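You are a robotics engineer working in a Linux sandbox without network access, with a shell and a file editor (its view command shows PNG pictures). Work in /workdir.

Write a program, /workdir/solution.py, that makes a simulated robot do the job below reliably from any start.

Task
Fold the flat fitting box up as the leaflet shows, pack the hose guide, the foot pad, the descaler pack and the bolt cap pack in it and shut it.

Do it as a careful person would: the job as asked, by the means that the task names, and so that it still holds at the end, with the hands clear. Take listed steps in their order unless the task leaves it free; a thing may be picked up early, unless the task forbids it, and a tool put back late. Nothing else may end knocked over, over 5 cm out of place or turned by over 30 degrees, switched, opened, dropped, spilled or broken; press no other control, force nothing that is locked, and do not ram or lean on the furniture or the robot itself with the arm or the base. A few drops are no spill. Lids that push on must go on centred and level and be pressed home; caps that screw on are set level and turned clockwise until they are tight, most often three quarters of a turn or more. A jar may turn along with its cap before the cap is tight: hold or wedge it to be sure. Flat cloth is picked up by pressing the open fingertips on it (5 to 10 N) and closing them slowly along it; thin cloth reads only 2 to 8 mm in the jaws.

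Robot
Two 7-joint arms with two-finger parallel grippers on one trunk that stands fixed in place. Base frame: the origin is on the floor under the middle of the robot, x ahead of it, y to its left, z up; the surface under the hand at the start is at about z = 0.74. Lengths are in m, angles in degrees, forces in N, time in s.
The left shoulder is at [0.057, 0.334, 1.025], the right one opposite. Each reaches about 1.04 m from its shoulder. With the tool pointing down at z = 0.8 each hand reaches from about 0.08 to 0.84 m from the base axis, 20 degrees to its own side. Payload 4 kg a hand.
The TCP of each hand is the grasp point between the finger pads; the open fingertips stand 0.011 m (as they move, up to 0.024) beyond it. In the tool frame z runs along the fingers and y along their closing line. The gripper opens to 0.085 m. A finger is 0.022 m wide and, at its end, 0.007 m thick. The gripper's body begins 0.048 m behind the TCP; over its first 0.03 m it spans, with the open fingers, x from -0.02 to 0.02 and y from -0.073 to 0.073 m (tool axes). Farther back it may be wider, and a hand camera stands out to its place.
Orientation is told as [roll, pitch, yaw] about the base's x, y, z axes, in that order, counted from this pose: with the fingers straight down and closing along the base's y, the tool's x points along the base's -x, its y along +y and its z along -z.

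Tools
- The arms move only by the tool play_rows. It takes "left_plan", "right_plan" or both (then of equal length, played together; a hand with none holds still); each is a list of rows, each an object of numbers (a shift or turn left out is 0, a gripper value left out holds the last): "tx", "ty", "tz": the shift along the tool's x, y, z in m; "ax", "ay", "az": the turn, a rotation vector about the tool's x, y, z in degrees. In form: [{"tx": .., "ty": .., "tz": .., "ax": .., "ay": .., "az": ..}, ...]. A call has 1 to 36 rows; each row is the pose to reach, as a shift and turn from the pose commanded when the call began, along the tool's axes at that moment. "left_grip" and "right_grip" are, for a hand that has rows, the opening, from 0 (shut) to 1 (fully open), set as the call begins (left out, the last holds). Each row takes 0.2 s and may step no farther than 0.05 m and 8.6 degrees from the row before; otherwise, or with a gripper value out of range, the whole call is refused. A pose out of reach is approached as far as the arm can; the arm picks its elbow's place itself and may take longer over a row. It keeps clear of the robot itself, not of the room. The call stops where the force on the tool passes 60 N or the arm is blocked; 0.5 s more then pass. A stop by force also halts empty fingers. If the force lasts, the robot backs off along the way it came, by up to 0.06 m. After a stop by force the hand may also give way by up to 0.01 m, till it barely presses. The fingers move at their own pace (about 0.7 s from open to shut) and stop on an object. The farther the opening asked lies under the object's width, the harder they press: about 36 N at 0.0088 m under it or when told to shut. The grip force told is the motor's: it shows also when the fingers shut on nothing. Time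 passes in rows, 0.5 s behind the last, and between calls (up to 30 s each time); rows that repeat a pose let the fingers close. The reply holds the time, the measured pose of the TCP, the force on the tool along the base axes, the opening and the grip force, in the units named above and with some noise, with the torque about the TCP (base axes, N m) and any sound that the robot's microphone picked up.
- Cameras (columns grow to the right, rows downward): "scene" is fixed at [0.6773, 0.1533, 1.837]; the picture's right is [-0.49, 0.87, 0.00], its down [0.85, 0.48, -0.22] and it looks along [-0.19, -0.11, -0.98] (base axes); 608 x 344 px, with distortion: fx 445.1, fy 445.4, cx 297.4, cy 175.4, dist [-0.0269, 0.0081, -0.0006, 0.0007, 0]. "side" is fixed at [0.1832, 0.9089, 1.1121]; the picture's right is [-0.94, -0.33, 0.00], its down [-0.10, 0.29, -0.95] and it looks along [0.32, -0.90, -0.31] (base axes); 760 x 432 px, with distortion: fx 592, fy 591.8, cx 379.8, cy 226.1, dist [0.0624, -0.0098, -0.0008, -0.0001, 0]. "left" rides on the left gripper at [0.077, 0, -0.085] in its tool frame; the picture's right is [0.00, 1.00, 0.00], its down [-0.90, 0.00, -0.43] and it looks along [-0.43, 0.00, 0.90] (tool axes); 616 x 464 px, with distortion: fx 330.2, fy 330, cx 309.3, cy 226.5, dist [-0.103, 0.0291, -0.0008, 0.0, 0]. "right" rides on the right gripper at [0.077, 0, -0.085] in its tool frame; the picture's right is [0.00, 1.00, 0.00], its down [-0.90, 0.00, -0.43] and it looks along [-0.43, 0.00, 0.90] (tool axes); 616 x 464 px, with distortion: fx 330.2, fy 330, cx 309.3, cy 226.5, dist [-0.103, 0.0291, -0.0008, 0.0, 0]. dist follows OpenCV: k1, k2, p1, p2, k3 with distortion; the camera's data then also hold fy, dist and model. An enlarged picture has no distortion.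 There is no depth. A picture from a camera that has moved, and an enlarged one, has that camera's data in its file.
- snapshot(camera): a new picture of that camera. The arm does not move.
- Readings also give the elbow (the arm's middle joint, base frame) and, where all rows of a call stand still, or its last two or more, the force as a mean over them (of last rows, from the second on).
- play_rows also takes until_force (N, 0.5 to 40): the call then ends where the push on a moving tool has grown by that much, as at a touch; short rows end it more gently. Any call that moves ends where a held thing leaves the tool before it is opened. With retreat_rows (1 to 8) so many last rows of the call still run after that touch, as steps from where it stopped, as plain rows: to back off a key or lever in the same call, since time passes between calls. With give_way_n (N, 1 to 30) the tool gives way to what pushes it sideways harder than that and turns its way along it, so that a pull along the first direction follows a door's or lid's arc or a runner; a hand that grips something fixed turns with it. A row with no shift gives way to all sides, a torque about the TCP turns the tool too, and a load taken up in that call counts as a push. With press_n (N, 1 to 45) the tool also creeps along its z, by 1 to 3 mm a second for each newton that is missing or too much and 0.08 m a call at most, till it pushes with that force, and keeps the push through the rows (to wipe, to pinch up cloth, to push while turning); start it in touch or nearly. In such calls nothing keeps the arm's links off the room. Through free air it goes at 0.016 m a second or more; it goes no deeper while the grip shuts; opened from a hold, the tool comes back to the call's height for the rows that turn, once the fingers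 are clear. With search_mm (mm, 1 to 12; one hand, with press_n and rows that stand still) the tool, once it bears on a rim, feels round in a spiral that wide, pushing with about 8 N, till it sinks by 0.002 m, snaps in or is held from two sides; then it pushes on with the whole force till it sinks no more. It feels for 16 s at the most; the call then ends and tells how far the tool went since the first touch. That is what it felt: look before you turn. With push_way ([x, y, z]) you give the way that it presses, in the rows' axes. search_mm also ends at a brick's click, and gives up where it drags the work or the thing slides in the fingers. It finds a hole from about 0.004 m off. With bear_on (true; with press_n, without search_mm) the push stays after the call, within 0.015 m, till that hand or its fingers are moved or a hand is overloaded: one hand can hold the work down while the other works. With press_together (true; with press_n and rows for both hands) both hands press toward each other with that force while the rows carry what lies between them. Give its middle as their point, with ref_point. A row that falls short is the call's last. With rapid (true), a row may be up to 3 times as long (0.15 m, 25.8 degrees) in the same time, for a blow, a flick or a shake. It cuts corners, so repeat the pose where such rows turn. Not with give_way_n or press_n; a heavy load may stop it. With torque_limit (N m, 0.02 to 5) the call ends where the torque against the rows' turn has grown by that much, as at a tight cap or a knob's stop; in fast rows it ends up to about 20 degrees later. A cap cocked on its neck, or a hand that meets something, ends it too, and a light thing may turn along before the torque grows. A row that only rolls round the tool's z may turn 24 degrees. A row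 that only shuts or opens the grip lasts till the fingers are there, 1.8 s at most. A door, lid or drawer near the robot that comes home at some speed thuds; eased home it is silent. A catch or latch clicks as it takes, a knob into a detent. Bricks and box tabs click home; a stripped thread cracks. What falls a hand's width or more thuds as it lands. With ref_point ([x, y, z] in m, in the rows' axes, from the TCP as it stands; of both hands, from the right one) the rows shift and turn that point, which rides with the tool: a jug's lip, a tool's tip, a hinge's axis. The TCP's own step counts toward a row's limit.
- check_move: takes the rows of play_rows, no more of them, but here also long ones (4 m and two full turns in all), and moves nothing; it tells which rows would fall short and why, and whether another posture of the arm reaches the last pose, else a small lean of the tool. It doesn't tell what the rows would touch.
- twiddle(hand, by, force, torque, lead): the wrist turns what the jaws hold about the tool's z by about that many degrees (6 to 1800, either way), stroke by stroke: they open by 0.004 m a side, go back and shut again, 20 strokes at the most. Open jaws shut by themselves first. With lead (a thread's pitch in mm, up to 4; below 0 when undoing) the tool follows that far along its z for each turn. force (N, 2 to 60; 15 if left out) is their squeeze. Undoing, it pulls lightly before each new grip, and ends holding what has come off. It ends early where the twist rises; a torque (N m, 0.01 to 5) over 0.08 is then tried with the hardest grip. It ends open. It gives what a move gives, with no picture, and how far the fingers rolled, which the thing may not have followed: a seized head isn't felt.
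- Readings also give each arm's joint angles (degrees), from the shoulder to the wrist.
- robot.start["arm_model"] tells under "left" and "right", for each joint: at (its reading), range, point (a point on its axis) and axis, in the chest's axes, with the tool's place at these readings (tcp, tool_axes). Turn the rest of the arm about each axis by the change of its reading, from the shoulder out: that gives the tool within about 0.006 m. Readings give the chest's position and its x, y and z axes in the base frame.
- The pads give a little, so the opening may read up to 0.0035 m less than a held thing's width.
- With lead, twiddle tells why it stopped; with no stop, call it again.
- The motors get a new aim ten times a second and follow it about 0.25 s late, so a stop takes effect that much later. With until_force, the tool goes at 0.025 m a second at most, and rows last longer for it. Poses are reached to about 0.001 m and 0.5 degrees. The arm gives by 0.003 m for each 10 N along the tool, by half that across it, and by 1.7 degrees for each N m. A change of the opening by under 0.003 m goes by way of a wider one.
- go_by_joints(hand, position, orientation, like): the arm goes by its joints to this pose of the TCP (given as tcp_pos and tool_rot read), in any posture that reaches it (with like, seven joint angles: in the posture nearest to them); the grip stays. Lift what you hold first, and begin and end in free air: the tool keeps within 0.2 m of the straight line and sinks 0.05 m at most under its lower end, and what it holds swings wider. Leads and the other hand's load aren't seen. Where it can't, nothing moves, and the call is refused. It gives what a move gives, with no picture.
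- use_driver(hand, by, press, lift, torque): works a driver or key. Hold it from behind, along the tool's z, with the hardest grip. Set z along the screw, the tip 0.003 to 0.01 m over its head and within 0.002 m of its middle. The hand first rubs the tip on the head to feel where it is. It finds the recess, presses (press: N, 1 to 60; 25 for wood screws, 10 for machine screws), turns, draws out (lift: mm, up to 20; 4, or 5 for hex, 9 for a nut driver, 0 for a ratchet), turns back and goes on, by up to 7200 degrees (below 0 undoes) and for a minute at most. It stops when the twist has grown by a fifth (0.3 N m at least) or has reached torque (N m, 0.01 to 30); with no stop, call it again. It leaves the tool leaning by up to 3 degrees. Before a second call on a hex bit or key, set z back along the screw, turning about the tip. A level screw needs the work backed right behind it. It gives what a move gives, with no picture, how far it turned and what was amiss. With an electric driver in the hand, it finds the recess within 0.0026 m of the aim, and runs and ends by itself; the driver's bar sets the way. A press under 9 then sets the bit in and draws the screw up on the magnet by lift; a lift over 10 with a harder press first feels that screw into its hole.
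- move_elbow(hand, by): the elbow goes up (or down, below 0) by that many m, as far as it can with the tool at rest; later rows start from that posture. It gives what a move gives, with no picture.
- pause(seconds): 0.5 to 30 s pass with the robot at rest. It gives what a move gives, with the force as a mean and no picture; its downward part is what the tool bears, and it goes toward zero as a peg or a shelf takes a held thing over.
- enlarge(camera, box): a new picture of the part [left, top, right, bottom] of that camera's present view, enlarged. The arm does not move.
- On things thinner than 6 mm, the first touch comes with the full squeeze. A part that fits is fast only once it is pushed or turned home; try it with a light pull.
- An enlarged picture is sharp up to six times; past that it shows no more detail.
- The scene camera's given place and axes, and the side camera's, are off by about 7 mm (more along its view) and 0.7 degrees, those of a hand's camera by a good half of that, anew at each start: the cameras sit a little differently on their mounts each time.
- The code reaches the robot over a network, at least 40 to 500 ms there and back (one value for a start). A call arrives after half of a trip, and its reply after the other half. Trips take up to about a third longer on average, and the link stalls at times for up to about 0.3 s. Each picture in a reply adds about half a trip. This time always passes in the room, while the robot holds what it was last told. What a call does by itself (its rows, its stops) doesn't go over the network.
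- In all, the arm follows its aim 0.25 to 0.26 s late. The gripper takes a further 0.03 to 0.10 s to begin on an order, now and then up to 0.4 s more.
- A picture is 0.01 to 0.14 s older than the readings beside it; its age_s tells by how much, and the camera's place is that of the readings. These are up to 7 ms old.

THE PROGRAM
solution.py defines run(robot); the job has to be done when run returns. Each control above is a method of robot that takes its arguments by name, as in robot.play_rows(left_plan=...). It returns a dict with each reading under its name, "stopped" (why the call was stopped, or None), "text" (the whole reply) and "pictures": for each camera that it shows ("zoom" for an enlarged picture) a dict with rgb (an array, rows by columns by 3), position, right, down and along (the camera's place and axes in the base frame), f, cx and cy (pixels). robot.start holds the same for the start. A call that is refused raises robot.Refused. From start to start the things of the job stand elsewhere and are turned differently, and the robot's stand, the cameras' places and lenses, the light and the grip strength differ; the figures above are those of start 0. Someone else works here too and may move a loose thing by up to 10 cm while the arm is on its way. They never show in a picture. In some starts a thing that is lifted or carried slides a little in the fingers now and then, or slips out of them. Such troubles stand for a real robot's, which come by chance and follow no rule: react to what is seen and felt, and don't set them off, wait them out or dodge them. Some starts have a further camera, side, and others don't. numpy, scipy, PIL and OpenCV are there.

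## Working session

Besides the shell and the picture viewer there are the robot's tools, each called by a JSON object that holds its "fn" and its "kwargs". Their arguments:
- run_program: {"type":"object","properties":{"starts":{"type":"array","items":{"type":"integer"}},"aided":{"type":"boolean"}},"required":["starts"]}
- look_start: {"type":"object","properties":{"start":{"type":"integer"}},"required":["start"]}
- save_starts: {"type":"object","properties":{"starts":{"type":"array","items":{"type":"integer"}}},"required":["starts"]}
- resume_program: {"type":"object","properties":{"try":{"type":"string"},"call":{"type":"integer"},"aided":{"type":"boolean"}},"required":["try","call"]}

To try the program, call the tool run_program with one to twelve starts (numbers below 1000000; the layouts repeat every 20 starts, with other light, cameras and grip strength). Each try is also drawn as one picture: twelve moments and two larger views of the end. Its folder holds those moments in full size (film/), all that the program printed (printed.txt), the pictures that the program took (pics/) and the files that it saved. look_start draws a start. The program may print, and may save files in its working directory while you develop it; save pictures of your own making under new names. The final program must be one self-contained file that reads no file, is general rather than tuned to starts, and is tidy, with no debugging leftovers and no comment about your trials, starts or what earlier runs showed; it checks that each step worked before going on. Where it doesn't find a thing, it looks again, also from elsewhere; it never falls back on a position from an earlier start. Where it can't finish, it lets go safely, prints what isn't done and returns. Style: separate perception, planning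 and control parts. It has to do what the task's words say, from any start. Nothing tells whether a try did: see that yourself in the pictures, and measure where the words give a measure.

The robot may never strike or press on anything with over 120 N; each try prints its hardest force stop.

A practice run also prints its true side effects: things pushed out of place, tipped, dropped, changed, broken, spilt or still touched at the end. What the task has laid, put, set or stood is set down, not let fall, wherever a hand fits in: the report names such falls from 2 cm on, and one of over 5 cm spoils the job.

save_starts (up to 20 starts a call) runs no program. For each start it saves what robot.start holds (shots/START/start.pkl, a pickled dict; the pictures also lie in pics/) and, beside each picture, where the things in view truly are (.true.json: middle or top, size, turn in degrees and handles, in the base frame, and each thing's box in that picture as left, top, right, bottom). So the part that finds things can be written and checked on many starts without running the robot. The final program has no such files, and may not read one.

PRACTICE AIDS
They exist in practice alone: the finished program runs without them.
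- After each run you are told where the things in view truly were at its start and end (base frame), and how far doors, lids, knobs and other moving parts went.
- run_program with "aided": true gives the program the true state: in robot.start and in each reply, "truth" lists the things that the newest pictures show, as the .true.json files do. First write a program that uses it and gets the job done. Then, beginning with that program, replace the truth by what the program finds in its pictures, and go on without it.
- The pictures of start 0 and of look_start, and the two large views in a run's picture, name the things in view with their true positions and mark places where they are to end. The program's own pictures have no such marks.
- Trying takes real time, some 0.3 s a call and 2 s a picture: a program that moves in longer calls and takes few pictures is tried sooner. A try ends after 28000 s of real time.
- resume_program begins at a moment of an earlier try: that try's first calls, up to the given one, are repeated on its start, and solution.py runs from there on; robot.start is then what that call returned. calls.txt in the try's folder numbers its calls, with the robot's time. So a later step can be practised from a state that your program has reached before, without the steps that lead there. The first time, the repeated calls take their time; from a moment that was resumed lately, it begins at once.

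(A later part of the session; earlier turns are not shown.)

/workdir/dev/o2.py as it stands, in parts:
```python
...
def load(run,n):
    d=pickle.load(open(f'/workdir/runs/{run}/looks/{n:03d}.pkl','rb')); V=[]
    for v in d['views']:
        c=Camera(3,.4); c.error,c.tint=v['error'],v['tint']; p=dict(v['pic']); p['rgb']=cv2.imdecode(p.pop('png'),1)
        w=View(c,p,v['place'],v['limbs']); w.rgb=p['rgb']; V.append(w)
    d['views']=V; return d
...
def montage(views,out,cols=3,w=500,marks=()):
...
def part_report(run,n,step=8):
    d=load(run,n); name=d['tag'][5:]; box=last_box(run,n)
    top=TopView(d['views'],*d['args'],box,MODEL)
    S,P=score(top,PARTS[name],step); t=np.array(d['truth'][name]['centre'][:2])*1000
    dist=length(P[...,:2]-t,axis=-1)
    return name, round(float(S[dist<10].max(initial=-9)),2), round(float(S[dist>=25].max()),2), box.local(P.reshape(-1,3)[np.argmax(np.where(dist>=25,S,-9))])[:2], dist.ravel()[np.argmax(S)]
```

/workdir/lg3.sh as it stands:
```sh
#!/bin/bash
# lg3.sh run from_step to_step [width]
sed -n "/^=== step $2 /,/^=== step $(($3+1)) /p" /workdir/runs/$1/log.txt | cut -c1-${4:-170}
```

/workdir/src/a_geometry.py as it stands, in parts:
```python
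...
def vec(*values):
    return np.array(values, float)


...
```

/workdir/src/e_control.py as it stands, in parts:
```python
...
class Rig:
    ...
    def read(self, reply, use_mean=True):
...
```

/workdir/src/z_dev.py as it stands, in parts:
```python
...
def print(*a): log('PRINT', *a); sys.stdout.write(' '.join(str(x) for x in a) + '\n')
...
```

```bash
cd /workdir; cat src/c_perception.py
```

```text
# ======================================================================== perception

SCENE = 'scene'
TYPICAL_TINT = 0.37     # log of red over blue on the card; the board is bluer by TINT_SPAN
TINT_SPAN = 0.5


def limbs_of(tool, opening, elbow, shoulder):
    """Balls, as rows of a middle and a radius, that cover one arm."""
    end, half = tip(opening)[2], opening / 2
    hand = [(0, 0, -65, 38), (0, 0, -105, 45), (0, 0, -140, 48), (77, 0, -85, 34), (55, 0, -165, 52)]
    for side in (1, -1):
        hand += [(0, side * y, z, radius) for y, z, radius in (
            (half + 4, end - 7, 15), (half + 5, end - 22, 16), (half + 7, end - 37, 18), (half + 18, end - 52, 22),
            (half / 2 + 38, -48, 25), (48, -72, 26))]
    hand = np.array(hand, float)
    joints = [carry(tool, -Z * 170), carry(tool, -Z * WRIST_TO_TCP), elbow, shoulder]
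    arm = np.vstack([np.linspace(a, b, 11) for a, b in zip(joints, joints[1:])])
    return np.vstack([np.c_[carry(tool, hand[:, :3]), hand[:, 3]], np.c_[arm, np.full(len(arm), 60.0)]])


class Camera:
    """What has been learnt about a camera: the error of its mount (a shift and a turn), and its colour cast."""

    def __init__(self, shift_doubt, turn_doubt):
        self.doubt = np.r_[shift_doubt * vec(1, 1, 1.8), turn_doubt * vec(1, 1, 1)]
        self.error, self.tint = np.zeros(6), TYPICAL_TINT


class View:
    """A picture without distortion, with the limbs that may hide things in it."""

    def __init__(self, camera, picture, place, limbs):
        self.camera, self.limbs = camera, limbs
        self.given = frame(np.c_[picture['right'], picture['down'], picture['along']], place)
        self.focus, self.middle = vec(picture['f'], picture.get('fy', picture['f'])), vec(picture['cx'], picture['cy'])
        lens = np.vstack([np.c_[np.diag(self.focus), self.middle], Z])
        rgb = cv2.undistort(picture['rgb'], lens, np.array(picture.get('dist', np.zeros(5)), float))
        self.logs = np.log(cv2.GaussianBlur(rgb.astype(np.float32), (0, 0), 0.7) + 6)

    @property
    def pose(self):
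        return self.given @ frame(turn(self.camera.error[3:]), self.camera.error[:3])

    def pixels(self, points):
        local = carry(np.linalg.inv(self.pose), points)
        return local[..., :2] / np.maximum(local[..., 2:], 1e-3) * self.focus + self.middle

    def read(self, points):
        """The logs of red, green and blue at a table of points; not a number outside the picture."""
        pixels = np.clip(self.pixels(points), -9, 9999).astype(np.float32)
        return cv2.remap(self.logs, pixels, None, cv2.INTER_LINEAR, borderValue=(np.nan,) * 3)

    def cardness(self, logs):
        """From 0 for the board's colour to 1 for the card's."""
        return np.clip(1 + (logs[..., 0] - logs[..., 2] - self.camera.tint) / TINT_SPAN, 0, 1)

    def clear(self, points):
        """Which of these points no arm hides."""
        eye = self.pose[:3, 3]
        balls = self.limbs[length(self.limbs[:, :3] - eye, axis=1) > self.limbs[:, 3] + 3]
        distance = length(points - eye, axis=1, keepdims=True)
        along = (points - eye) / distance @ (balls[:, :3] - eye).T
        miss = np.sum((balls[:, :3] - eye) ** 2, axis=1) - along ** 2
        return ~np.any((miss < balls[:, 3] ** 2) & (along > 0) & (along < distance + balls[:, 3]), axis=1)


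# ------------------------------------------------------------------------ the box

Edges = namedtuple('Edges', 'index place along out free')


class BoxModel:
    """The edges of all panels, and which of them bound the box as a camera sees it."""
    CORNER = vec(-150, -340)

    def __init__(self):
        rims = [rim_of(panel.outline, 7) for panel in PANELS.values()]
        point, out = (np.vstack(column) for column in zip(*rims))
        self.panel = np.tile(np.concatenate([np.full(len(rim[0]), k) for k, rim in enumerate(rims)]), 2)
        self.point, self.out = np.vstack([point, point + Z * CARD]), np.vstack([out, out])
        self.face = np.repeat([-Z, Z], len(point), axis=0)
        self.masks = np.zeros((len(PANELS), 540, 300), np.uint8)
        for mask, panel in zip(self.masks, PANELS.values()):
            cv2.fillPoly(mask, [np.round(panel.outline - self.CORNER).astype(np.int32)], 1)

    def places(self, frames, index):
        frames = frames[self.panel[index]]
        return np.einsum('nij,nj->ni', frames[:, :3, :3], self.point[index]) + frames[:, :3, 3]

    def first_hit(self, frames, eye, points):
        """For the rays through some points: the panel met first, or -1, and how far behind the point."""
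        rays = points - eye
        first, share = np.full(len(points), -1), np.full(len(points), np.inf)
        for k, (panel_frame, mask) in enumerate(zip(frames, self.masks)):
            origin, ways = (eye - panel_frame[:3, 3]) @ panel_frame[:3, :3], rays @ panel_frame[:3, :3]
            for face in (0, CARD):
                at = (face - origin[2]) / np.where(np.abs(ways[:, 2]) < 1e-6, 1e-6, ways[:, 2])
                cell = np.clip(origin[:2] + at[:, None] * ways[:, :2] - self.CORNER + 0.5, 0, (299, 539)).astype(int)
                nearer = (mask[cell[:, 1], cell[:, 0]] > 0) & (at > 0) & (at < share)
                first[nearer], share[nearer] = k, at[nearer]
        return first, (share - 1) * length(rays, axis=1)

    def in_sight(self, box, view, points):
        """Which of these points neither the box nor an arm hides."""
        return view.clear(points) & (self.first_hit(box.frames(), view.pose[:3, 3], points)[1] > 0)

    def edges(self, box, view):
        """The contours that show in a view; `free` ones have the board behind them, the others card."""
        frames, eye = box.frames(), view.pose[:3, 3]
        place = self.places(frames, slice(None))
        out, face = (np.einsum('nij,nj->ni', frames[self.panel, :3, :3], way) for way in (self.out, self.face))
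        index = np.flatnonzero((np.sum(out * (eye - place), axis=1) * np.sum(face * (eye - place), axis=1) < 0)
                               & np.isfinite(view.read(place[None])[0, :, 0]))
        place, out, face = place[index], out[index], face[index]
        along = np.cross(face, out)
        across = np.cross(along, place - eye)
        across *= np.sign(np.sum(across * (out + face), axis=1, keepdims=True)) / length(across, axis=1, keepdims=True)
        behind, depth = self.first_hit(frames, eye, np.vstack([place + 1.5 * across, place + 5 * across]))
        (behind, farther), depth = behind.reshape(2, -1), depth[:len(index)]
        free = (behind < 0) & (farther < 0)
        on_card = (behind >= 0) & (farther >= 0) & (depth > 7)
        keep = (free | on_card) & view.clear(place) & view.clear(place + 4 * across)
        return Edges(index[keep], place[keep], along[keep], across[keep], free[keep])


def edge_search(view, edges, reach):
    """How far outside each expected edge the picture shows one, and how clearly."""
    if not len(edges.index):
        return np.zeros(0), np.zeros(0)
    offsets = np.arange(-reach, reach + 0.01, 0.5)
    half = np.maximum(1.0, 1.4 * length(edges.place - view.pose[:3, 3], axis=1) / view.focus[0])[:, None]
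    inner, outer = (view.read(edges.place[:, None] + (offsets + side * half)[..., None] * edges.out[:, None])
                    for side in (-1, 1))
    card_in, card_out = view.cardness(inner), view.cardness(outer)
    shade = np.tanh(np.abs(inner - outer)[..., 1] / 0.4) * np.minimum(card_in, card_out)
    clarity = np.nan_to_num(np.where(edges.free[:, None], np.tanh(1.5 * (card_in - card_out)), shade))
    best = np.argmax(clarity * (1 - 0.3 * (offsets / reach) ** 2), axis=1)
    return offsets[best], clarity[np.arange(len(best)), best]


class BoxFinder:
    """Fits the box's place and folds to the edges in some views."""
    FAINT = 0.35

    def __init__(self):
        self.model = BoxModel()

    def evidence(self, box, views):
        """Positive where the pictures show the edges that this box would have, negative where they don't."""
        total = 0.0
        for view in views:
            edges = self.model.edges(box, view)
            clarity = edge_search(view, edges, 2.0)[1]
            total += np.sum(np.where(edges.free, clarity - self.FAINT, 0.5 * (clarity - self.FAINT)))
        return total

    def agreement(self, box, views):
        """The share of the box's outline against the board that the pictures bear out."""
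        found = []
        for view in views:
            edges = self.model.edges(box, view)
            found += list(edge_search(view, edges, 2.5)[1][edges.free] > self.FAINT)
        return np.sum(found) / max(len(found), 40)

    def search_place(self, box, views, reach, spacing, turns):
        """The best of a grid of places round the given one, by the colours on both sides of the outline."""
        steps = np.arange(-reach, reach + 1, spacing)
        shifts = np.array([(x, y, 0) for x in steps for y in steps], float)
        scores = np.zeros((len(turns), len(shifts)))
        for view in views:
            edges = self.model.edges(box, view)
            place, out = edges.place[edges.free][::2], edges.out[edges.free][::2]
            for score, angle in zip(scores, turns if len(place) else ()):
                spin = turn_about(box.centre, Z * angle)
                inner, outer = (view.cardness(view.read(carry(spin, place + side * spacing * out) + shifts[:, None]))
                                for side in (-0.8, 0.8))
                score += np.nansum(inner - outer, axis=1)
        angle, shift = np.unravel_index(np.argmax(scores), scores.shape)
        return Box(box.centre + shifts[shift], box.yaw + turns[angle], box.folds)

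    def search_fold(self, box, views, name, level=None):
        """The best angle for a panel, with a slight liking for the one expected. Panel `level` keeps its slope."""
        def with_angle(angle):
            return box.folded({name: angle, **({level: box.folds[level] + box.folds[name] - angle} if level else {})})

        def score(angle):
            return self.evidence(with_angle(angle), views) - np.log1p(((angle - box.folds[name]) / 8) ** 2)

        step = {'back': 1.0, 'lid': 1.25, 'front': 2.0}.get(name, 3.5)
        return with_angle(max(np.arange(-70 if 'ear' in name else 0, 118, step), key=score))

    def follow(self, box, views, loose):
        """The box near where it is expected, with its loose panels searched for in turn."""
        box = self.refine(box, views, reaches=(8, 4))
        for name in loose:
            box = self.search_fold(box, views, name)
        if 'front' in loose and 'inner' in loose:
            box = self.search_fold(self.search_fold(box, views, 'front', level='inner'), views, 'inner')
        return self.refine(box, views, loose, reaches=(6, 3, 2))

    def refine(self, box, views, loose=(), cameras=(), height_doubt=0.01, reaches=(8, 5, 3, 2)):
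        """Least squares on the edges found. With cameras, also fits the errors of their mounts.

        Panels that aren't loose may give a little in the fit, but keep their angles.
        """
        names = list(PANELS)[1:]
        expected = np.r_[box.centre, box.yaw, [box.folds[name] for name in names], np.zeros(6 * len(cameras))]
        doubt = np.concatenate([(15, 15, height_doubt, 4), [10 if name in loose else 1.5 for name in names],
                                *(camera.doubt for camera in cameras)])
        state = np.r_[expected[:4 + len(names)], np.ravel([camera.error for camera in cameras])]

        def adopt(values):
            for camera, error in zip(cameras, values[4 + len(names):].reshape(-1, 6)):
                camera.error = error
            return Box(values[:3], values[3], {**box.folds, **dict(zip(names, values[4:]))})

        for reach in reaches:
            sightings = [self._sightings(adopt(state), view, reach) for view in views]
            trust = np.concatenate([sighting[2] for sighting in sightings])

            def misses(values):
                frames = adopt(values).frames()
                return np.concatenate([np.sum(carry(np.linalg.inv(view.pose), self.model.places(frames, index))
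                                              * normal, axis=1) for view, (index, normal, _) in zip(views, sightings)])

            miss = misses(state)
            slope = np.array([misses(state + 0.01 * unit) - miss for unit in np.eye(len(state))]).T / 0.01
            change = np.zeros(len(state))
            for scale in reach * vec(1, 0.6, 0.4, 0.4):
                weight = trust / (1 + ((miss + slope @ change) / scale) ** 2) ** 2
                change = np.linalg.solve(slope.T * weight @ slope + np.diag(doubt ** -2),
                                         (expected - state) / doubt ** 2 - slope.T @ (weight * miss))
            state = state + change
        fitted = adopt(state)
        return Box(fitted.centre, fitted.yaw, {**box.folds, **{name: fitted.folds[name] for name in loose}})

    def _sightings(self, box, view, reach):
        """The edges found, each with the plane through it and the camera, and its weight."""
        edges = self.model.edges(box, view)
        offset, clarity = edge_search(view, edges, reach)
        pose = view.pose
        rays = edges.place + offset[:, None] * edges.out - pose[:3, 3]
        normal = np.cross(edges.along, rays) @ pose[:3, :3]
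        blur = 1.5 + 1.5 * length(rays, axis=1) / view.focus[0]
        trust = (clarity > self.FAINT) * clarity * np.where(edges.free, 1, 0.25) / blur ** 2
        return edges.index, normal / length(normal, axis=1, keepdims=True), trust


# ------------------------------------------------------------------------ the parts

def colour_likeness(logs, cardness, cell):
    """For each colour of a part: how much each place of a picture has it, from -1 to 1."""
    red, green, blue = np.moveaxis(logs, -1, 0)
    light = logs.max(axis=-1)
    light_around = cv2.medianBlur((40 * light).astype(np.uint8), 2 * int(45 / cell) + 1) / 40
    greenness = np.clip((green - np.maximum(red, blue) - 0.1) / 0.25, 0, 1)
    blueness = np.clip((blue - red - 0.4) / 0.4, 0, 1)
    darkness = np.clip((light_around - light - 0.3) / 0.35, 0, 1)
    glare = np.clip((green - np.log(190)) / 0.15, 0, 1)
    return {'green': np.maximum(2 * greenness - 1, glare - 1), 'blue': np.maximum(2 * blueness - 1, glare - 1),
            'black': 2 * darkness - 1,
            'grey': -np.maximum.reduce([greenness, blueness, darkness / 4, glare, 2 * cardness - 1])}


class TopView:
    """What some views show of a level plane: the directions of its edges, and its colours."""

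    def __init__(self, views, middle, reach, cell, box, model):
        self.cell, self.radius, self.box = cell, int(36 / cell) + 6, box
        xs, ys = (np.arange(-half, half + 0.1, cell) for half in np.broadcast_to(reach, 2))
        self.points = middle + np.stack([*np.meshgrid(xs, ys), np.zeros((len(ys), len(xs)))], axis=-1)
        self.edges = np.zeros(self.points.shape)
        self.colours = {part.colour: np.zeros(self.points.shape[:2]) for part in PARTS.values()}
        for view in views:
            logs, sparse = view.read(self.points), self.points[::4, ::4]
            clear = model.in_sight(box, view, sparse.reshape(-1, 3)).reshape(sparse.shape[:2]).astype(np.uint8)
            shown = np.isfinite(logs[..., 0]) & (cv2.resize(clear, (len(xs), len(ys))) > 0)
            shown = cv2.erode(shown.astype(np.uint8), np.ones((5, 5)))
            if shown.any():
                self._add(view, np.nan_to_num(logs), shown)

    def _add(self, view, logs, shown):
        smooth = cv2.GaussianBlur(logs, (0, 0), 0.8)
        dx, dy = (cv2.Sobel(smooth, -1, *order, scale=1 / 8) for order in ((1, 0), (0, 1)))
        edge = np.stack([np.mean(dx * dx - dy * dy, axis=-1), np.mean(2 * dx * dy, axis=-1)], axis=-1)
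        edge /= np.mean(dx * dx + dy * dy, axis=-1, keepdims=True) + 0.025 ** 2
        self.edges += np.dstack([shown[..., None] * edge, shown])
        for colour, likeness in colour_likeness(logs, view.cardness(logs), self.cell).items():
            self.colours[colour] += shown * likeness

    def find(self, part, yaw_step, least):
        """Where the part's top fits best, or None if it nowhere scores as much as `least`."""
        places = self.points[self.radius:-self.radius, self.radius:-self.radius] - Z * PART_HEIGHT
        bar = -np.inf
        if part is PARTS['hose guide']:
            # The foot pad's rim passes for the guide's bow. In the box, shadows pass for the pad.
            pad = cv2.dilate(self._scores(PARTS['foot pad'], 0), np.ones((int(40 / self.cell),) * 2))
            bar = np.where(self.box.surrounds(places), bar, pad)
        best = None
        for yaw in np.arange(0, part.period, yaw_step):
            scores = self._scores(part, yaw)
            _, score, _, (column, row) = cv2.minMaxLoc(scores * (scores > bar))
            if score > least:
                least, best = score, Spot(places[row, column], yaw)
        return best

    def _scores(self, part, yaw):
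        """Rewards edges along the outline, and the colour within it but not round it. Seeing neither costs."""
        outline = part.outline @ turn(Z * yaw)[:2, :2].T / self.cell + self.radius
        points, out = rim_of(outline, 0.5)
        pattern = np.zeros((2 * self.radius + 1, 2 * self.radius + 1, 4), np.float32)
        angle = 2 * bearing(out[:, 1], out[:, 0])
        columns, rows = np.round(points[:, :2]).astype(int).T
        np.add.at(pattern, (rows, columns), np.c_[cos(angle), sin(angle), -0.3 + 0 * angle, 0 * angle] / len(angle))
        inside = cv2.fillPoly(np.zeros(pattern.shape[:2], np.uint8), [np.round(outline).astype(np.int32)], 1)
        around = 1 - inside
        pattern[..., 3] = 0.6 * inside / inside.sum() - 0.25 * around / around.sum()
        picture = np.dstack([self.edges, self.colours[part.colour]]).astype(np.float32)
        return cv2.matchTemplate(picture, pattern, cv2.TM_CCORR)


# ------------------------------------------------------------------------ the cameras together

class Eyes:
    """Takes pictures, and finds the box and the parts in them."""
    SURE, LOST = 0.8, 0.5

    def __init__(self, robot, arms):
        self.robot, self.arms, self.finder = robot, arms, BoxFinder()
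        self.cameras = {LEFT: Camera(3, 0.4), RIGHT: Camera(3, 0.4), SCENE: Camera(6, 0.7)}
        pictures = robot.start['pictures']
        self.mount = {hand: carry(np.linalg.inv(arms.tool[hand]), 1000 * np.array(pictures[hand]['position']))
                      for hand in HANDS}
        self.first_views = [self._view(name, pictures[name]) for name in (SCENE, *HANDS)]

    def _view(self, name, picture):
        arms = self.arms
        place = 1000 * np.array(picture['position']) if name == SCENE else carry(arms.tool[name], self.mount[name])
        limbs = [limbs_of(arms.tool[hand], arms.opening[hand], arms.elbow[hand], arms.shoulder[hand]) for hand in HANDS]
        return View(self.cameras[name], picture, place, np.vstack(limbs))

    def snapshots(self, *names):
        return [self._view(name, self.robot.snapshot(camera=name)['pictures'][name]) for name in names]

    def close_up(self, points):
        """The scene camera's view, enlarged round some points."""
        whole = self.first_views[0]
        pixels, size = whole.pixels(points), vec(*whole.logs.shape[1::-1])
        corners = np.r_[np.clip(pixels.min(axis=0) - 15, 0, size - 60), np.clip(pixels.max(axis=0) + 15, 60, size)]
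        picture = self.robot.enlarge(camera=SCENE, box=[int(value) for value in corners])['pictures']['zoom']
        return [self._view(SCENE, picture)]

    def views_of(self, box):
        return self.snapshots(*HANDS) + self.close_up(box.rim())

    def find_blank(self, views):
        """The flat blank, anywhere in front of the robot, or None."""
        box = self.finder.search_place(Box((520, 50, 745), 0), views, 280, 14, np.arange(-40, 41, 5))
        box = self.finder.refine(box, views, cameras=self.cameras.values(), height_doubt=10, reaches=(16, 12, 8, 5, 3))
        return box if self.finder.agreement(box, views) > self.LOST else None

    def calibrate(self, box, views, height_doubt):
        """Fits the cameras' mounts and colour casts on the flat blank, which all views must show in one place."""
        box = self.finder.refine(box, views, cameras=self.cameras.values(), height_doubt=height_doubt,
                                 reaches=(14, 10, 6, 4, 3, 2, 2))
        if min(self.finder.agreement(box, views[k:k + 3]) for k in range(0, len(views), 3)) < self.SURE:
            raise Trouble('the pictures of the blank disagree')
        card = box.world([(u, v, CARD) for u in range(-70, 71, 20) for v in range(-270, 181, 20)])
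        for camera in self.cameras.values():
            logs = np.vstack([view.read(card[None])[0][view.clear(card)] for view in views if view.camera is camera])
            if np.isfinite(logs).any():
                camera.tint = np.nanmedian(logs[:, 0] - logs[:, 2])
        return box

    def track(self, box, views, loose):
        """The box as the views show it; where they don't bear it out, it is searched for farther afield."""
        finder = self.finder
        found = finder.follow(box, views, loose)
        if finder.agreement(found, views) < self.SURE:
            views = views + self.snapshots(SCENE)
            moved = finder.search_place(found, views, 140, 10, np.arange(-40, 41, 5))
            moved = finder.follow(finder.refine(moved, views, reaches=(14, 10)), views, loose)
            found = max(found, moved, key=lambda option: finder.evidence(option, views))
        if finder.agreement(found, views) < self.LOST:
            raise Trouble('the box does not look as it should')
        return found

    def find_parts(self, names, views, box):
        """Roughly where these parts lie anywhere round the box; None for those not seen."""
        top = TopView(views, box.world((20, -60, PART_HEIGHT)), (320, 620), 1.5, box, self.finder.model)
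        return {name: top.find(PARTS[name], 8, 0.3) for name in names}

    def find_part(self, name, hand, near, box, reach):
        """Where a part lies, as seen from a hand that hovers near it, or None."""
        near = box.world((*box.local(near)[:2], CARD if box.surrounds(near) else 0))
        views = self.snapshots(hand) + self.close_up(near + reach * np.array([X, Y, -X, -Y]))
        top = TopView(views, near + Z * PART_HEIGHT, reach + 42, 1.0, box, self.finder.model)
        return top.find(PARTS[name], 4, 0.2)
```

```bash
cd /workdir; cat src/d_planning.py; cat src/z_dev.py
```

```text
# ======================================================================== planning

OWN_SIDE = {LEFT: 1, RIGHT: -1}
ARM_FOLDED, ARM_STRETCHED = 255.0, 712.0    # from the shoulder to the wrist, with some reserve
TRAVEL = 125.0      # a height of the fingertips that clears all panels but the raised lid


class Reach:
    """Chooses among plans by what the arms can reach."""

    def __init__(self, shoulder, shortfall):
        self.shoulder, self.shortfall = shoulder, shortfall

    def choose(self, hand, options, aims_of):
        """The first option whose aims the arm gets along with ease, or else the one that comes nearest."""
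        def strain(option):
            aims = aims_of(option)
            stretch = max(length(aim.wrist - self.shoulder[hand]) for aim in aims)
            return self.shortfall(hand, aims), max(ARM_STRETCHED, stretch)

        return min(options, key=strain)


def eased(aim, shoulder):
    """The aim, leaning away from the shoulder if the wrist would come too near it."""
    *away, up = aim.wrist - shoulder
    lack = max(0, np.sqrt(max(0, ARM_FOLDED ** 2 - up ** 2)) - length(away))
    return Aim(aim.place, aim.yaw, aim.lean + vec(*away, 0) / length(away) * bearing(lack, WRIST_TO_TCP), aim.point)


def upright(angle):
    """The direction in the v-z plane at an angle from v."""
    return vec(0, cos(angle), sin(angle))


def touching(box, place, normal, yaw, lean):
    """The shut fingers' end laid against a surface."""
    aim = box.aim(place, yaw, lean, tip() - 3 * Z)
    across = np.abs(aim.axes.T @ box.axes @ normal)
    return aim.plus(box.axes @ normal * (3 + 8 * across[0] + 4 * across[1]))


class EdgeFold:
    """Aims for folding a panel that lies flat: an open finger lifts its edge, the shut fingers crease it."""

    def __init__(self, box, name, along, yaw):
        panel = PANELS[name]
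        self.box, self.yaw, self.out, self.reach = box, yaw, panel.out, panel.reach
        self.hinge = panel.hinge + along * np.abs(np.cross(panel.out, Z))
        self.outer_finger = np.sign(turn(Z * yaw) @ Y @ panel.out)
        self.crease_point = tip_ball(0, -self.outer_finger)

    def open_at(self, beyond, height, lean=3):
        """The outer finger's pad so far beyond the flat panel's edge."""
        place = self.hinge + self.out * (self.reach + beyond) + Z * (height - CARD / 2)
        return self.box.aim(place, self.yaw, self.out * lean, tip(OPEN, self.outer_finger))

    def making_room(self):
        """Nudges off a part that lies so close to the edge that the finger doesn't get down."""
        return [self.open_at(0, 8), self.open_at(16, 8), self.open_at(8, 4)]

    def lifting(self, start, top=62):
        """The arc of the caught edge, from the aim that presses on it."""
        return [start.plus(self.box.axes @ (Z * self.reach * sin(a)
                                            - self.out * (self.reach * (1 - cos(a)) + 1.5 * np.radians(a))))
                for a in np.linspace(0, top, 6)[1:]]

    def letting_go(self):
        return [self.open_at(-10, self.reach, 5), self.open_at(6, self.reach - 5, 5),
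                self.open_at(8, self.reach + 25, 5)]

    def shut_at(self, angle, leans, lap=9):
        """The shut fingers behind the panel at this angle, leaning outward and sideways."""
        outward, sideways = leans
        if self.out[0] == FAR:      # the leaflet stands close behind the far edges
            outward = np.clip(0.75 * (angle - 27), -4, outward)
        along = self.out * cos(angle) + Z * sin(angle)
        behind = self.out * sin(angle) - Z * cos(angle)
        if angle + outward < 90:
            place = (along * self.reach + behind * CARD / 2 + (self.out * cos(outward) - Z * sin(outward)) * 4
                     - (self.out * sin(outward) + Z * cos(outward)) * lap)
        else:
            place = along * (self.reach - lap) + behind * 5.5
        corner = 9 * sin(length(sideways)) * max(0, -cos(angle))
        return self.box.aim(self.hinge + place + Z * corner, self.yaw, self.out * outward + sideways,
                            self.crease_point)

    def hooking(self, angle, leans):
        """From above, down beside the sprung edge, then behind it."""
        first = self.shut_at(angle, leans)
        beside = first.plus(self.box.axes @ self.out * 9)
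        return [beside.plus(Z * 55), beside, first]

    def angle_at(self, place, leans):
        """The angle of the panel if the crease point is at this place of the room."""
        offset = self.box.local(place) - self.hinge
        out, up = offset @ self.out, offset[2] - 9 * sin(length(leans[1]))
        return bearing(up, out) + np.degrees(np.arcsin(5.5 / np.hypot(out, up)))


def ear_sweep(box, su, sv, side_angle, yaw, lean):
    """A function that gives the shut fingers' aim behind an ear at any angle of it."""
    def behind(angle, rise=0):
        height = 10 + 10 * max(0, sin(angle))
        hinge = vec(su * (89 + height / np.tan(np.radians(side_angle))), sv * 78, height + rise)
        along = Y * sv * cos(angle) - X * su * sin(angle)
        normal = X * su * cos(angle) + Y * sv * sin(angle)
        axes = turn(Z * yaw)
        half = 11 * abs(normal @ axes[:, 0]) + 6 * abs(normal @ axes[:, 1]) + 1.5
        return box.aim(hinge + along * 43 + normal * half, yaw, Y * sv * lean + X * su * 3 * cos(angle))
    return behind


class FrontRoll:
    """The left hand's aims for raising the front wall and rolling its inner wall over the ears."""
    YAW, OPENING, AT_U = 180, 36, 52

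    def __init__(self, box):
        self.box = box
        self.front, self.bend = box.folds['front'], box.folds['ridge'] + box.folds['inner']

    def _ridge(self, front, kink=12):
        return vec(self.AT_U, 81.5, CARD / 2) + 53 * upright(front) + 6.9 * upright(front + kink)

    def _under_inner(self, front, more, lap):
        inner = EdgeFold(self.box, 'inner', self.AT_U, self.YAW)
        inner.hinge, inner.reach = self._ridge(front, np.clip(more / 2, 0, 12)), 53.1
        return inner.shut_at(front + self.bend + more, (25, 0 * X), lap)

    def _under_front(self, front):
        return EdgeFold(self.box, 'front', self.AT_U, self.YAW).shut_at(front, (25, 0 * X), min(12, front / 2))

    def raising(self):
        """The shut fingers go under the sprung inner wall and take the front wall up by it.

        Where the inner wall is creased too far for that, they go under the front wall itself.
        """
        if self.bend > 55:
            way = [self._under_front(front) for front in np.linspace(max(10, self.front - 9), 90, 8)]
        else:
            stages = ((2, 2, 18), (5, 10, 22), (9, 20, 26), (16, 27, 30), (30, 27, 32), (45, 26, 34), (60, 26, 35))
            way = [self._under_inner(self.front, -7, 16)]
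            way += [self._under_inner(min(75, self.front + up), more, lap) for up, more, lap in stages]
            way += [self._under_inner(front, 26, 35) for front in (76, 92)]
        beside = way[0].plus(self.box.axes @ Y * 14)
        return [beside.plus(self.box.axes @ vec(0, 20, 55)), beside] + way

    def rolling(self):
        """The inner finger bends the inner wall over; the outer one then stands the front wall up under it."""
        def on_inner(front, slope):
            return self.box.aim(self._ridge(front) + 32 * upright(slope) + 5.5 * upright(slope - 90), self.YAW, Y * 40,
                                tip_ball(self.OPENING, 1))

        def behind_front(front, height, lean):
            place = vec(self.AT_U, 81.5, CARD / 2) + height * upright(front) + 5 * upright(front - 90)
            return self.box.aim(place, self.YAW, Y * lean, tip_ball(self.OPENING, -1))

        rest = self.front + self.bend
        slopes = np.linspace(rest - 20, max(150, rest + 5), 7)
        fronts = self.front + np.clip((slopes - rest) / 2, 0, 22)
        way = [on_inner(front, slope) for front, slope in zip(fronts, slopes)]
        way += [behind_front(front, 44, 40) for front in np.linspace(fronts[-1], 89, 3)]
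        way += [behind_front(89, height, lean) for height, lean in ((40, 28), (38, 14), (37, 0))]
        return [way[0].plus(self.box.axes @ vec(0, 10, 50))] + way

    def pinching(self):
        """Pairs of an aim and a grip that close the fingers round the folded wall."""
        return [(self.box.aim((self.AT_U, v, z), self.YAW, point=tip(max(9, grip))), grip)
                for v, z, grip in ((70, 28, 30), (73, 22, 22), (77, 21, 12), (78, 24, 0))]


class LidRaising:
    """The right hand's aims for taking the lid up by its flap. The lid is kept taut, so that the back wall rises."""
    OPENING = 26

    def __init__(self, box, u, most_lean):
        self.box, self.u, self.most_lean = box, u, most_lean
        self.back, self.lid, self.flap = (box.folds[name] for name in ('back', 'lid', 'flap'))

    def _on_flap(self, back, lid, flap, pull=0.0):
        corner = vec(self.u, -81.5, CARD / 2) + 53.1 * upright(180 - back) + (153 + pull) * upright(180 - back - lid)
        slope = max(90 - self.most_lean, 180 - back - lid - flap)
        return self.box.aim(corner + 19 * upright(slope), -180, Y * (90 - slope), tip(CARD))

    def reaching(self):
        grip = self._on_flap(self.back, self.lid, self.flap)
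        return [grip.plus(-grip.axes[:, 2] * distance) for distance in (90, 45, 0)]

    def lifting(self):
        backs = np.linspace(self.back + self.lid, 80, 9)[1:]
        return [self._on_flap(back, 0, self.flap - back / 8, 1.0) for back in backs]

    def lowering(self):
        return [self._on_flap(back, 4, self.flap + 12) for back in (65, 55, 45, 35, 28)]

    def whole(self):
        return self.reaching() + self.lifting() + self.lowering()


class LidClosing:
    """The right hand's aims for bringing the lid over and tucking its flap in."""
    AT_U = -35

    def __init__(self, box, flap):
        self.box, self.flap = box, flap

    def _on_lid(self, slope, past, bend, yaw, lean_v, lean_u):
        """The shut fingers on the outside of the lid, which points at `slope` from v.

        They lie `past` its front corner on the flap, which is bent by `bend`, or before it if below 0.
        """
        bend = bend or self.flap + 1
        back = min(90, 174 - slope)
        corner = vec(self.AT_U, -81.5, CARD / 2) + 53.1 * upright(180 - back) + 153 * upright(slope)
        normal = upright(slope + 90 - np.clip(past / 8 + 0.5, 0, 1) * bend)
        place = corner + past * upright(slope - bend * (past > 0)) + normal * CARD / 2
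        return touching(self.box, place, normal, yaw, Y * lean_v - X * lean_u)

    def _path(self, stages):
        return [self._on_lid(*stage) for stage in stages]

    def behind(self, slope):
        start = self._on_lid(min(165, slope + 14), -15, None, -35, -40, 7)
        return [start.plus(self.box.axes @ vec(0, -60, 130)), start.plus(self.box.axes @ vec(0, -45, 35)), start]

    def standing_up(self):
        """Up to the vertical, then low on the lid to set the back wall against the ears."""
        return self._path([(145, -18, None, -35, -40, 7), (130, -18, None, -30, -40, 7), (115, -18, None, -20, -40, 5),
                           (100, -18, None, -10, -40, 5), (92, -60, None, 0, -40, 8), (85, -100, None, 0, -38, 10),
                           (75, -98, None, 0, -32, 12)])

    def coming_over(self):
        return self._path([(62, -88, None, 0, -22, 18), (54, -60, None, 0, -12, 22), (47, -35, None, 0, -5, 25),
                           (42, -8, None, 0, 0, 30)])

    def tucking(self, lean_v):
        bend = self.flap
        return self._path([(42, 5, bend + 1, 0, min(0, lean_v), 30), (42, 15, bend + 3, 0, min(0, lean_v), 30),
                           (42, 28, bend + 5, 0, min(0, lean_v), 30), (39, 28, max(78, bend + 10), 0, lean_v - 4, 32)]
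                          + [(slope, 28, bend, 0, lean_v, 35)
                             for slope, bend in ((33, 92), (27, 104), (21, 110), (17, 110), (13.5, 106))])

    def on_top(self, height):
        return self.box.aim((self.AT_U, 45, height), 0, -X * 35)


GRIP_HEIGHT = 4.5       # of the fingertips over a part's underside
CARRY_LOW, CARRY_HIGH = 42.0, 80.0

Grasp = namedtuple('Grasp', 'aim opening room')


def room_for_hand(aim, opening, obstacles):
    """How far the hand stays from some points as it comes straight down to an aim."""
    x, y, z = carry(np.linalg.inv(aim.frame), obstacles).T
    blocks = [(0, -11, 11, opening / 2 + 7), (38, -18, 18, opening / 2 + 22), (55, -20, 20, opening / 4 + 52),
              (80, -38, 38, 73), (80, 0, 100, 24), (125, -48, 100, 48)]
    return min(np.max([low - x, x - high, np.abs(y) - half], axis=0)[aim.point[2] - z >= height].min(initial=99)
               for height, low, high, half in blocks)


def grasp_for(name, hand, spot, box, obstacles):
    """The grip on a part where it lies: as wide open and with as little turn of the wrist as there is room for."""
    part = PARTS[name]
    place = spot.centre + turn(Z * spot.yaw) @ part.grip + Z * GRIP_HEIGHT
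    easiest = box.yaw + OWN_SIDE[hand] * 100
    if part.across is None:
        yaws = box.yaw + np.arange(-180, 181, 15)
    else:
        yaws = spot.yaw + part.across - 90 + 180 * np.arange(-3, 3)
    yaws = sorted((yaw for yaw in yaws if abs(yaw - easiest) <= 115), key=lambda yaw: abs(yaw - easiest))
    aims = [Aim(place, yaw, point=tip(part.width)) for yaw in yaws]
    grasps = [Grasp(aim, opening, room_for_hand(aim, opening, obstacles))
              for opening in (min(OPEN, part.width + 24), part.width + 14, part.width + 8) for aim in aims]
    return max(grasps, key=lambda grasp: min(grasp.room, 4))


def setting_down(name, hand, spot, grip, box):
    """The aim that stands a part, gripped with the aim `grip`, in its place in the box."""
    part = PARTS[name]
    yaw = box.yaw + 90 * OWN_SIDE[hand]
    off_centre = turn(Z * (spot.yaw + yaw - grip.yaw)) @ part.grip
    return Aim(box.world((*part.slot, CARD + GRIP_HEIGHT)) + off_centre, yaw, point=grip.point)


def way_to_box(hand, start, goal, box):
    """From over a part's place to over its place in the box: low, and on the near side of the raised lid."""
    def at(u, v, height, yaw):
        return box.aim((u, v, height), yaw, point=goal.point)

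    (u, v, _), (goal_u, goal_v, _) = box.local(start.place), box.local(goal.place)
    if box.surrounds(start.place):
        return [at(goal_u, goal_v, CARRY_LOW, goal.yaw - box.yaw)]
    if hand == LEFT and v > 135:
        way = [at(goal_u, 150, CARRY_LOW, 90), at(goal_u, 135, CARRY_HIGH, 90)]
    elif hand == LEFT or v > -90:
        way = [at(u, v, CARRY_HIGH, start.yaw - box.yaw)]
    else:
        way = [at(-148, -90, CARRY_LOW, -15), at(-148, -40, CARRY_HIGH, -15)]
        if u > -100 or v < -330:
            way = [at(u, min(v, -385), CARRY_LOW, start.yaw - box.yaw), at(-120, -385, CARRY_LOW, -20),
                   at(-148, -330, CARRY_LOW, -15)] + way
    return way + [at(goal_u, goal_v, CARRY_HIGH, goal.yaw - box.yaw)]


def way_over(start, goal, box):
    """From one aim to another, over the raised lid if it stands between them or near."""
    rim = box.local(box.rim())
    tall = rim[rim[:, 2] > 80]
    ends = box.local(np.array([start.place, goal.place]))
    if not len(tall) or ends[:, 1].min() > tall[:, 1].max() + 110 or ends[:, 1].max() < tall[:, 1].min() - 110:
        return [goal]
    return [aim.plus(Z * max(0, tall[:, 2].max() + 30 - end[2])) for aim, end in zip((start, goal), ends)] + [goal]


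import pickle, sys, time, os, traceback
np.set_printoptions(suppress=True, linewidth=200)
def log(*a):
    with open('log.txt', 'a') as f: f.write(' '.join(str(x) for x in a) + '\n')
def print(*a): log('PRINT', *a); sys.stdout.write(' '.join(str(x) for x in a) + '\n')
TRUE_NAMES = {'front wall': 'front', 'wall top': 'ridge', 'inner wall': 'inner', 'back wall': 'back', 'lid': 'lid', 'lid flap': 'flap'}
for _a, _b in (('right', 'near'), ('left', 'far')):
    TRUE_NAMES.update({f'{_a} side': f'{_b} side', f'{_a} lid wing': f'{_b} wing', f'{_a} front ear': f'{_b} front ear', f'{_a} back ear': f'{_b} back ear'})
SHORT = lambda n: ''.join(w[0] for w in n.split()) if ' ' in n else n
class Spy:
    def __init__(s, robot): s.r, s.calls, s.truth, s.fresh, s.t, s.nv, s.nl = robot, 0, {}, set(), 0, 0, 0
    def __getattr__(s, k):
        f = getattr(s.r, k)
        if k in ('start', 'Refused'): return f
        def call(**a):
            s.calls += 1
            try: r = f(**a)
            except s.r.Refused as e: log(s.calls, 'REFUSED', k, e); raise
            if 't' in r: s.t = r['t']
            if k not in ('snapshot', 'enlarge'): s.fresh = set()
            else:
                for t in r.get('truth') or []:
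                    n = t['name'].replace('flat fitting box ', ''); o = s.truth.get(n)
                    if o and n in (*PARTS, 'flat fitting box', 'leaflet') and length(np.subtract(o['centre'], t['centre'])) > (.0015 if n == 'leaflet' else .015): log('     MOVED', n, o['centre'], t['centre'], o['yaw'], t['yaw'])
                    s.truth[n] = t; s.fresh.add(n)
            for l in r['text'].split('\n'):
                if 'out of reach' in l or 'left_tcp_pos' in r and not re.match(r'(left|right)[_ ]|t:|chest|stops so far|.*changed by as much', l): log('     >>', l[:170])
            if k == 'check_move' and 'short' in r['text']: log('     CHECK', r['text'][:150])
            return r
        return call
def caller(*skip):
    f = sys._getframe(2)
    while f.f_code.co_name in skip: f = f.f_back
    return f'{f.f_code.co_name}:{f.f_lineno}'
_play0 = Rig._play
def _play(s, rows, grip, way, options):
    out = _play0(s, rows, grip, way, options)
    box = JOB.box or Box((0, 0, 0), 0); o = f"{s.robot.calls} {s.robot.t:.0f}s {caller('move', 'go', 'press', 'travel', 'relax')}"
    for h in rows:
        d, a = gap(rows[h][-1].frame, s.tool[h]); lim = np.abs(s.joints[h]) > (172, 123, 172, 142, 172, 114, 172)
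        o += f' | {h[0]} {np.round(box.local(s.where(h)), 1)} F{np.round(s.force[h] @ box.axes, 1)} w{s.opening[h]:.0f}'
        if length(s.force[h]) < 2.5 and (d > 6 or a > 2.5) and not options: o += f' SHORT {d:.0f} {a:.0f}'
        if lim.any() or s.joints[h][3] < 12 or s.joints[h][5] < 5: o += f' LIMIT {s.joints[h]}'
        e = box.local(s.elbow[h])
        if JOB.box and (e[1] < -640 and e[0] > -220 or s.elbow[h][2] < 1150): o += f' ELBOW {np.round(e)}'
    log(re.sub(r'\[ ', '[', re.sub(' +', ' ', o)))
    return out
Rig._play = _play
_view0 = View.__init__
def _view(s, camera, picture, place, limbs):
    _view0(s, camera, picture, place, limbs)
    s.raw = dict({k: v for k, v in picture.items() if k != 'rgb'}, png=cv2.imencode('.png', picture['rgb'])[1])
View.__init__ = _view
def dump(tag, views, **more):
    os.makedirs('looks', exist_ok=True); n = SPY.nl; SPY.nl += 1
    V = [dict(pic=v.raw, place=v.given[:3, 3], limbs=v.limbs, error=v.camera.error, tint=v.camera.tint) for v in views]
    pickle.dump(dict(tag=tag, views=V, truth=dict(SPY.truth), **more), open(f'looks/{n:03d}.pkl', 'wb')); return n
def box_log(tag, eyes, before, box, views, loose):
    n = dump(tag, views, before=(before.centre, before.yaw, before.folds), box=(box.centre, box.yaw, box.folds), loose=list(loose))
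    o = f'  LOOK {n} {tag} {np.round(box.centre, 1)} {box.yaw:.1f} ag {eyes.finder.agreement(box, views):.2f} ' + ' '.join(f'{SHORT(k)}={box.folds[k]:.0f}' for k in loose)
    b = SPY.truth.get('flat fitting box')
    if b:
        o += f" | err {np.round(box.centre - (b['centre'][0] * 1000, b['centre'][1] * 1000, 749), 1)} {wrapped(box.yaw - b['yaw'] + 180):.1f} tilt {b['tilt']} "
        o += ' '.join(f"{SHORT(m)}={SPY.truth[t]['now']:.0f}" for t, m in TRUE_NAMES.items() if t in SPY.fresh and (m in loose or abs(SPY.truth[t]['now'] - box.folds[m]) > 4))
    log(re.sub(r'\[ ', '[', re.sub(r'(?<=\S) +', ' ', o)))
_track0, _cal0, _top0, _find0 = Eyes.track, Eyes.calibrate, TopView.__init__, TopView.find
def _track(s, box, views, loose):
    try: found = _track0(s, box, views, loose)
    except Trouble: box_log('LOST ' + caller('look'), s, box, box, views, loose); raise
    box_log(caller('look'), s, box, found, views, loose); return found
def _cal(s, box, views, height_doubt):
    try: found = _cal0(s, box, views, height_doubt)
    except Trouble: box_log('LOST calibrate', s, box, box, views, ()); raise
    box_log('calibrate', s, box, found, views, ()); return found
def _top(s, views, middle, reach, cell, *more): _top0(s, views, middle, reach, cell, *more); s.args = (views, middle, reach, cell)
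def _find(s, part, yaw_step, least):
    spot = _find0(s, part, yaw_step, least); name = [n for n in PARTS if PARTS[n] is part][0]
    n = dump('part ' + name, s.args[0], args=s.args[1:], box=(JOB.box.centre, JOB.box.yaw, JOB.box.folds), spot=spot and tuple(spot))
    o = f'  PART {n} {name} ' + (f'{np.round(JOB.box.local(spot.centre))} {spot.yaw}' if spot else 'NONE')
    t = SPY.truth.get(name)
    if t: o += f" | true {np.round(JOB.box.local(vec(*t['centre'][:2], t['foot_top_z'][0]) * 1000))} {t['yaw']} tilt {t['tilt']}"
    log(re.sub(r'\[ ', '[', re.sub(r'(?<=\S) +', ' ', o))); return spot
Eyes.track, Eyes.calibrate, TopView.__init__, TopView.find = _track, _cal, _top, _find
class Out(pickle.Pickler):
    def persistent_id(s, o):
        if o is SPY: return 'SPY'
        if isinstance(o, Hold): return [n for n, v in globals().items() if v is o][0]
        if isinstance(o, type) and globals().get(o.__name__) is o: return o.__name__
class In(pickle.Unpickler):
    def persistent_load(s, n): return globals()[n]
Rig.reaches = Rig.shortfall
RESUME = os.path.exists('/workdir/resume.txt') and open('/workdir/resume.txt').read().split()
def run(robot):
    global JOB, SPY
    SPY = Spy(robot); first = 0; resumed = RESUME and robot.start.get('t', 1) > 0
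    if resumed:
        JOB, SPY.calls, SPY.t = In(open(f'/workdir/runs/{RESUME[0]}/state_{RESUME[1]}.pkl', 'rb')).load(); first = int(RESUME[1])
    else: JOB = Job(SPY)
    JOB.reach = Reach(JOB.rig.shoulder, JOB.rig.shortfall)
    if os.path.exists('/workdir/hack.py'): exec(open('/workdir/hack.py').read(), globals())
    for k, step in list(enumerate(JOB.steps()))[first:]:
        if k:
            with open(f'state_{k}.pkl', 'wb') as f: Out(f).dump((JOB, SPY.calls, SPY.t))
        log(f'=== step {k} {step[0]} after call {SPY.calls}')
        try:
            if not JOB.attempt(*step): print('NOT DONE', step[0]); break
        except Exception: log(traceback.format_exc()); raise
        if resumed and len(RESUME) > 2 and k >= int(RESUME[2]): break
    else: print('DONE')
```

```bash
cd /workdir; ./lg3.sh 061_start135 12 12 200 | grep -E "PART|PRINT|===" | head -50; echo; grep PART runs/061_start135/log.txt | head -4; cat dev/o2.py
```

```text
=== step 12 pack the hose guide after call 311
  PART 34 hose guide NONE | true [-31. 302. -1.] 9.0 tilt 0
  PART 35 hose guide [84. 69. 0.] 320 | true [-31. 302. -1.] 9.0 tilt 0
  PART 36 hose guide NONE | true [-31. 302. -1.] 9.0 tilt 0
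  PART 37 hose guide [80. 74. 0.] 328 | true [-31. 302. -1.] 9.0 tilt 0
  PART 38 hose guide NONE | true [-31. 302. -1.] 9.0 tilt 0
  PART 39 hose guide [80. 74. 0.] 328 | true [-31. 302. -1.] 9.0 tilt 0
  PART 40 hose guide NONE | true [-31. 302. -1.] 9.0 tilt 0
PRINT Trouble in "pack the hose guide": the hose guide does not stay put
  PART 42 hose guide [83. 69. 0.] 320 | true [-28. 301. -1.] 9.0 tilt 0
  PART 43 hose guide NONE | true [-28. 301. -1.] 9.0 tilt 0
  PART 44 hose guide [83. 68. 0.] 320 | true [-28. 301. -1.] 9.0 tilt 0
  PART 45 hose guide NONE | true [-28. 301. -1.] 9.0 tilt 0
  PART 46 hose guide [85. 68. 0.] 320 | true [-28. 301. -1.] 9.0 tilt 0
  PART 47 hose guide NONE | true [-28. 301. -1.] 9.0 tilt 0
  PART 48 hose guide [83. 68. 0.] 320 | true [-28. 301. -1.] 9.0 tilt 0
  PART 49 hose guide NONE | true [-28. 301. -1.] 9.0 tilt 0
PRINT Trouble in "pack the hose guide": the hose guide does not stay put
  PART 51 hose guide [80. 74. 0.] 328 | true [-29. 301. -1.] 9.0 tilt 0
  PART 52 hose guide NONE | true [-29. 301. -1.] 9.0 tilt 0
  PART 53 hose guide [84. 69. 0.] 320 | true [-29. 301. -1.] 9.0 tilt 0
  PART 54 hose guide NONE | true [-29. 301. -1.] 9.0 tilt 0
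  PART 55 hose guide [80. 74. 0.] 328 | true [-29. 301. -1.] 9.0 tilt 0
  PART 56 hose guide NONE | true [-29. 301. -1.] 9.0 tilt 0
  PART 57 hose guide [84. 69. 0.] 320 | true [-29. 301. -1.] 9.0 tilt 0
  PART 58 hose guide NONE | true [-29. 301. -1.] 9.0 tilt 0
PRINT Trouble in "pack the hose guide": the hose guide does not stay put
  PART 60 hose guide [85. 68. 0.] 320 | true [-28. 301. -1.] 9.0 tilt 0
  PART 61 hose guide NONE | true [-28. 301. -1.] 9.0 tilt 0
  PART 62 hose guide [83. 68. 0.] 320 | true [-28. 301. -1.] 9.0 tilt 0
  PART 63 hose guide NONE | true [-28. 301. -1.] 9.0 tilt 0
  PART 64 hose guide [83. 69. 0.] 320 | true [-28. 301. -1.] 9.0 tilt 0
  PART 65 hose guide NONE | true [-28. 301. -1.] 9.0 tilt 0
  PART 66 hose guide [85. 68. 0.] 320 | true [-28. 301. -1.] 9.0 tilt 0
  PART 67 hose guide NONE | true [-28. 301. -1.] 9.0 tilt 0
PRINT Trouble in "pack the hose guide": the hose guide does not stay put
  PART 69 hose guide [84. 68. 0.] 320 | true [-28. 301. -1.] 9.0 tilt 0
  PART 70 hose guide NONE | true [-28. 301. -1.] 9.0 tilt 0
  PART 71 hose guide [84. 68. 0.] 320 | true [-28. 301. -1.] 9.0 tilt 0
  PART 72 hose guide NONE | true [-28. 301. -1.] 9.0 tilt 0
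  PART 73 hose guide [85. 69. 0.] 320 | true [-28. 301. -1.] 9.0 tilt 0
  PART 74 hose guide NONE | true [-28. 301. -1.] 9.0 tilt 0
  PART 75 hose guide [83. 69. 0.] 320 | true [-28. 301. -1.] 9.0 tilt 0
  PART 76 hose guide NONE | true [-28. 301. -1.] 9.0 tilt 0
PRINT Trouble in "pack the hose guide": the hose guide does not stay put
PRINT NOT DONE pack the hose guide

  PART 2 hose guide [160. -417. 0.] 328 | true [-31. 305. -1.] 9.0 tilt 0
  PART 3 foot pad [-133. 283. 0.] 0 | true [-136. 287. -1.] 130.0 tilt 0
  PART 4 descaler pack [147. -436. 0.] 56 | true [149. -437. -1.] -123.0 tilt 0
  PART 5 bolt cap pack [-122. -405. 0.] 80 | true [-122. -406. -1.] -102.0 tilt 0
import pickle,glob,sys,time
src=''.join(open(f'/workdir/src/{n}.py').read() for n in ('a_geometry','b_things','c_perception','d_planning','e_control','f_job'))
exec(src)
np.set_printoptions(suppress=True,linewidth=200,precision=1)
def load(run,n):
    d=pickle.load(open(f'/workdir/runs/{run}/looks/{n:03d}.pkl','rb')); V=[]
    for v in d['views']:
        c=Camera(3,.4); c.error,c.tint=v['error'],v['tint']; p=dict(v['pic']); p['rgb']=cv2.imdecode(p.pop('png'),1)
        w=View(c,p,v['place'],v['limbs']); w.rgb=p['rgb']; V.append(w)
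    d['views']=V; return d
def last_box(run,n):
    while True:
        d=pickle.load(open(f'/workdir/runs/{run}/looks/{n:03d}.pkl','rb'))
        if 'box' in d: return Box(*d['box'])
        n-=1
def montage(views,out,cols=3,w=500,marks=()):
    T=[]
    for v in views:
        im=np.clip(np.exp(v.logs)-6,0,255).astype(np.uint8)[...,::-1].copy()
        for m in marks:
            for q in v.pixels(np.atleast_2d(m)): 
                if abs(q).max()<5000: cv2.circle(im,tuple(int(x) for x in q),1,(0,0,255),-1)
        s=w/im.shape[1]; im=cv2.resize(im,None,fx=s,fy=s); t=np.zeros((int(w*.76),w,3),np.uint8); h=min(len(im),len(t)); t[:h]=im[:h,:w]; T.append(t)
    while len(T)%cols: T.append(T[0]*0)
    cv2.imwrite(out,np.vstack([np.hstack(T[i:i+cols]) for i in range(0,len(T),cols)]))
def score(top,part,step=4):
    S=np.max([top._scores(part,y) for y in np.arange(0,part.period,step)],axis=0); r=top.radius; pad=PARTS['foot pad']; P=top.points[r:-r,r:-r]
    if part is PARTS['hose guide']: S=S*(S>np.where(top.box.surrounds(P),-9,cv2.dilate(top._scores(pad,0),np.ones((int(40/top.cell),)*2))))
    return S, P
MODEL=BoxModel()
def part_report(run,n,step=8):
    d=load(run,n); name=d['tag'][5:]; box=last_box(run,n)
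    top=TopView(d['views'],*d['args'],box,MODEL)
    S,P=score(top,PARTS[name],step); t=np.array(d['truth'][name]['centre'][:2])*1000
    dist=length(P[...,:2]-t,axis=-1)
    return name, round(float(S[dist<10].max(initial=-9)),2), round(float(S[dist>=25].max()),2), box.local(P.reshape(-1,3)[np.argmax(np.where(dist>=25,S,-9))])[:2], dist.ravel()[np.argmax(S)]
```

```bash
cd /workdir; cat > dev/t20.py <<'E'
exec(open('/workdir/dev/o2.py').read())
run='061_start135'
for n in (2,35,37): print(part_report(run,n))
d=load(run,2)
t=d['truth']['hose guide']; print(t)
c=vec(*t['centre'])*1000
montage(d['views'],'/tmp/m.png',cols=4,w=400,marks=[c])
E
python3 dev/t20.py
```

```text
('hose guide', -0.0, 0.4, array([ 159.6, -416.8]), np.float64(746.8589285646952))
('hose guide', -0.0, 0.49, array([84.1, 69.3]), np.float64(259.1352758555145))
('hose guide', -0.0, 0.48, array([79.8, 74. ]), np.float64(253.0440827223097))
{'name': 'hose guide', 'centre': [0.38, 0.466, 0.757], 'size': [0.066, 0.051, 0.017], 'yaw': 9.0, 'tilt': 0, 'foot_top_z': [0.749, 0.766]}
```

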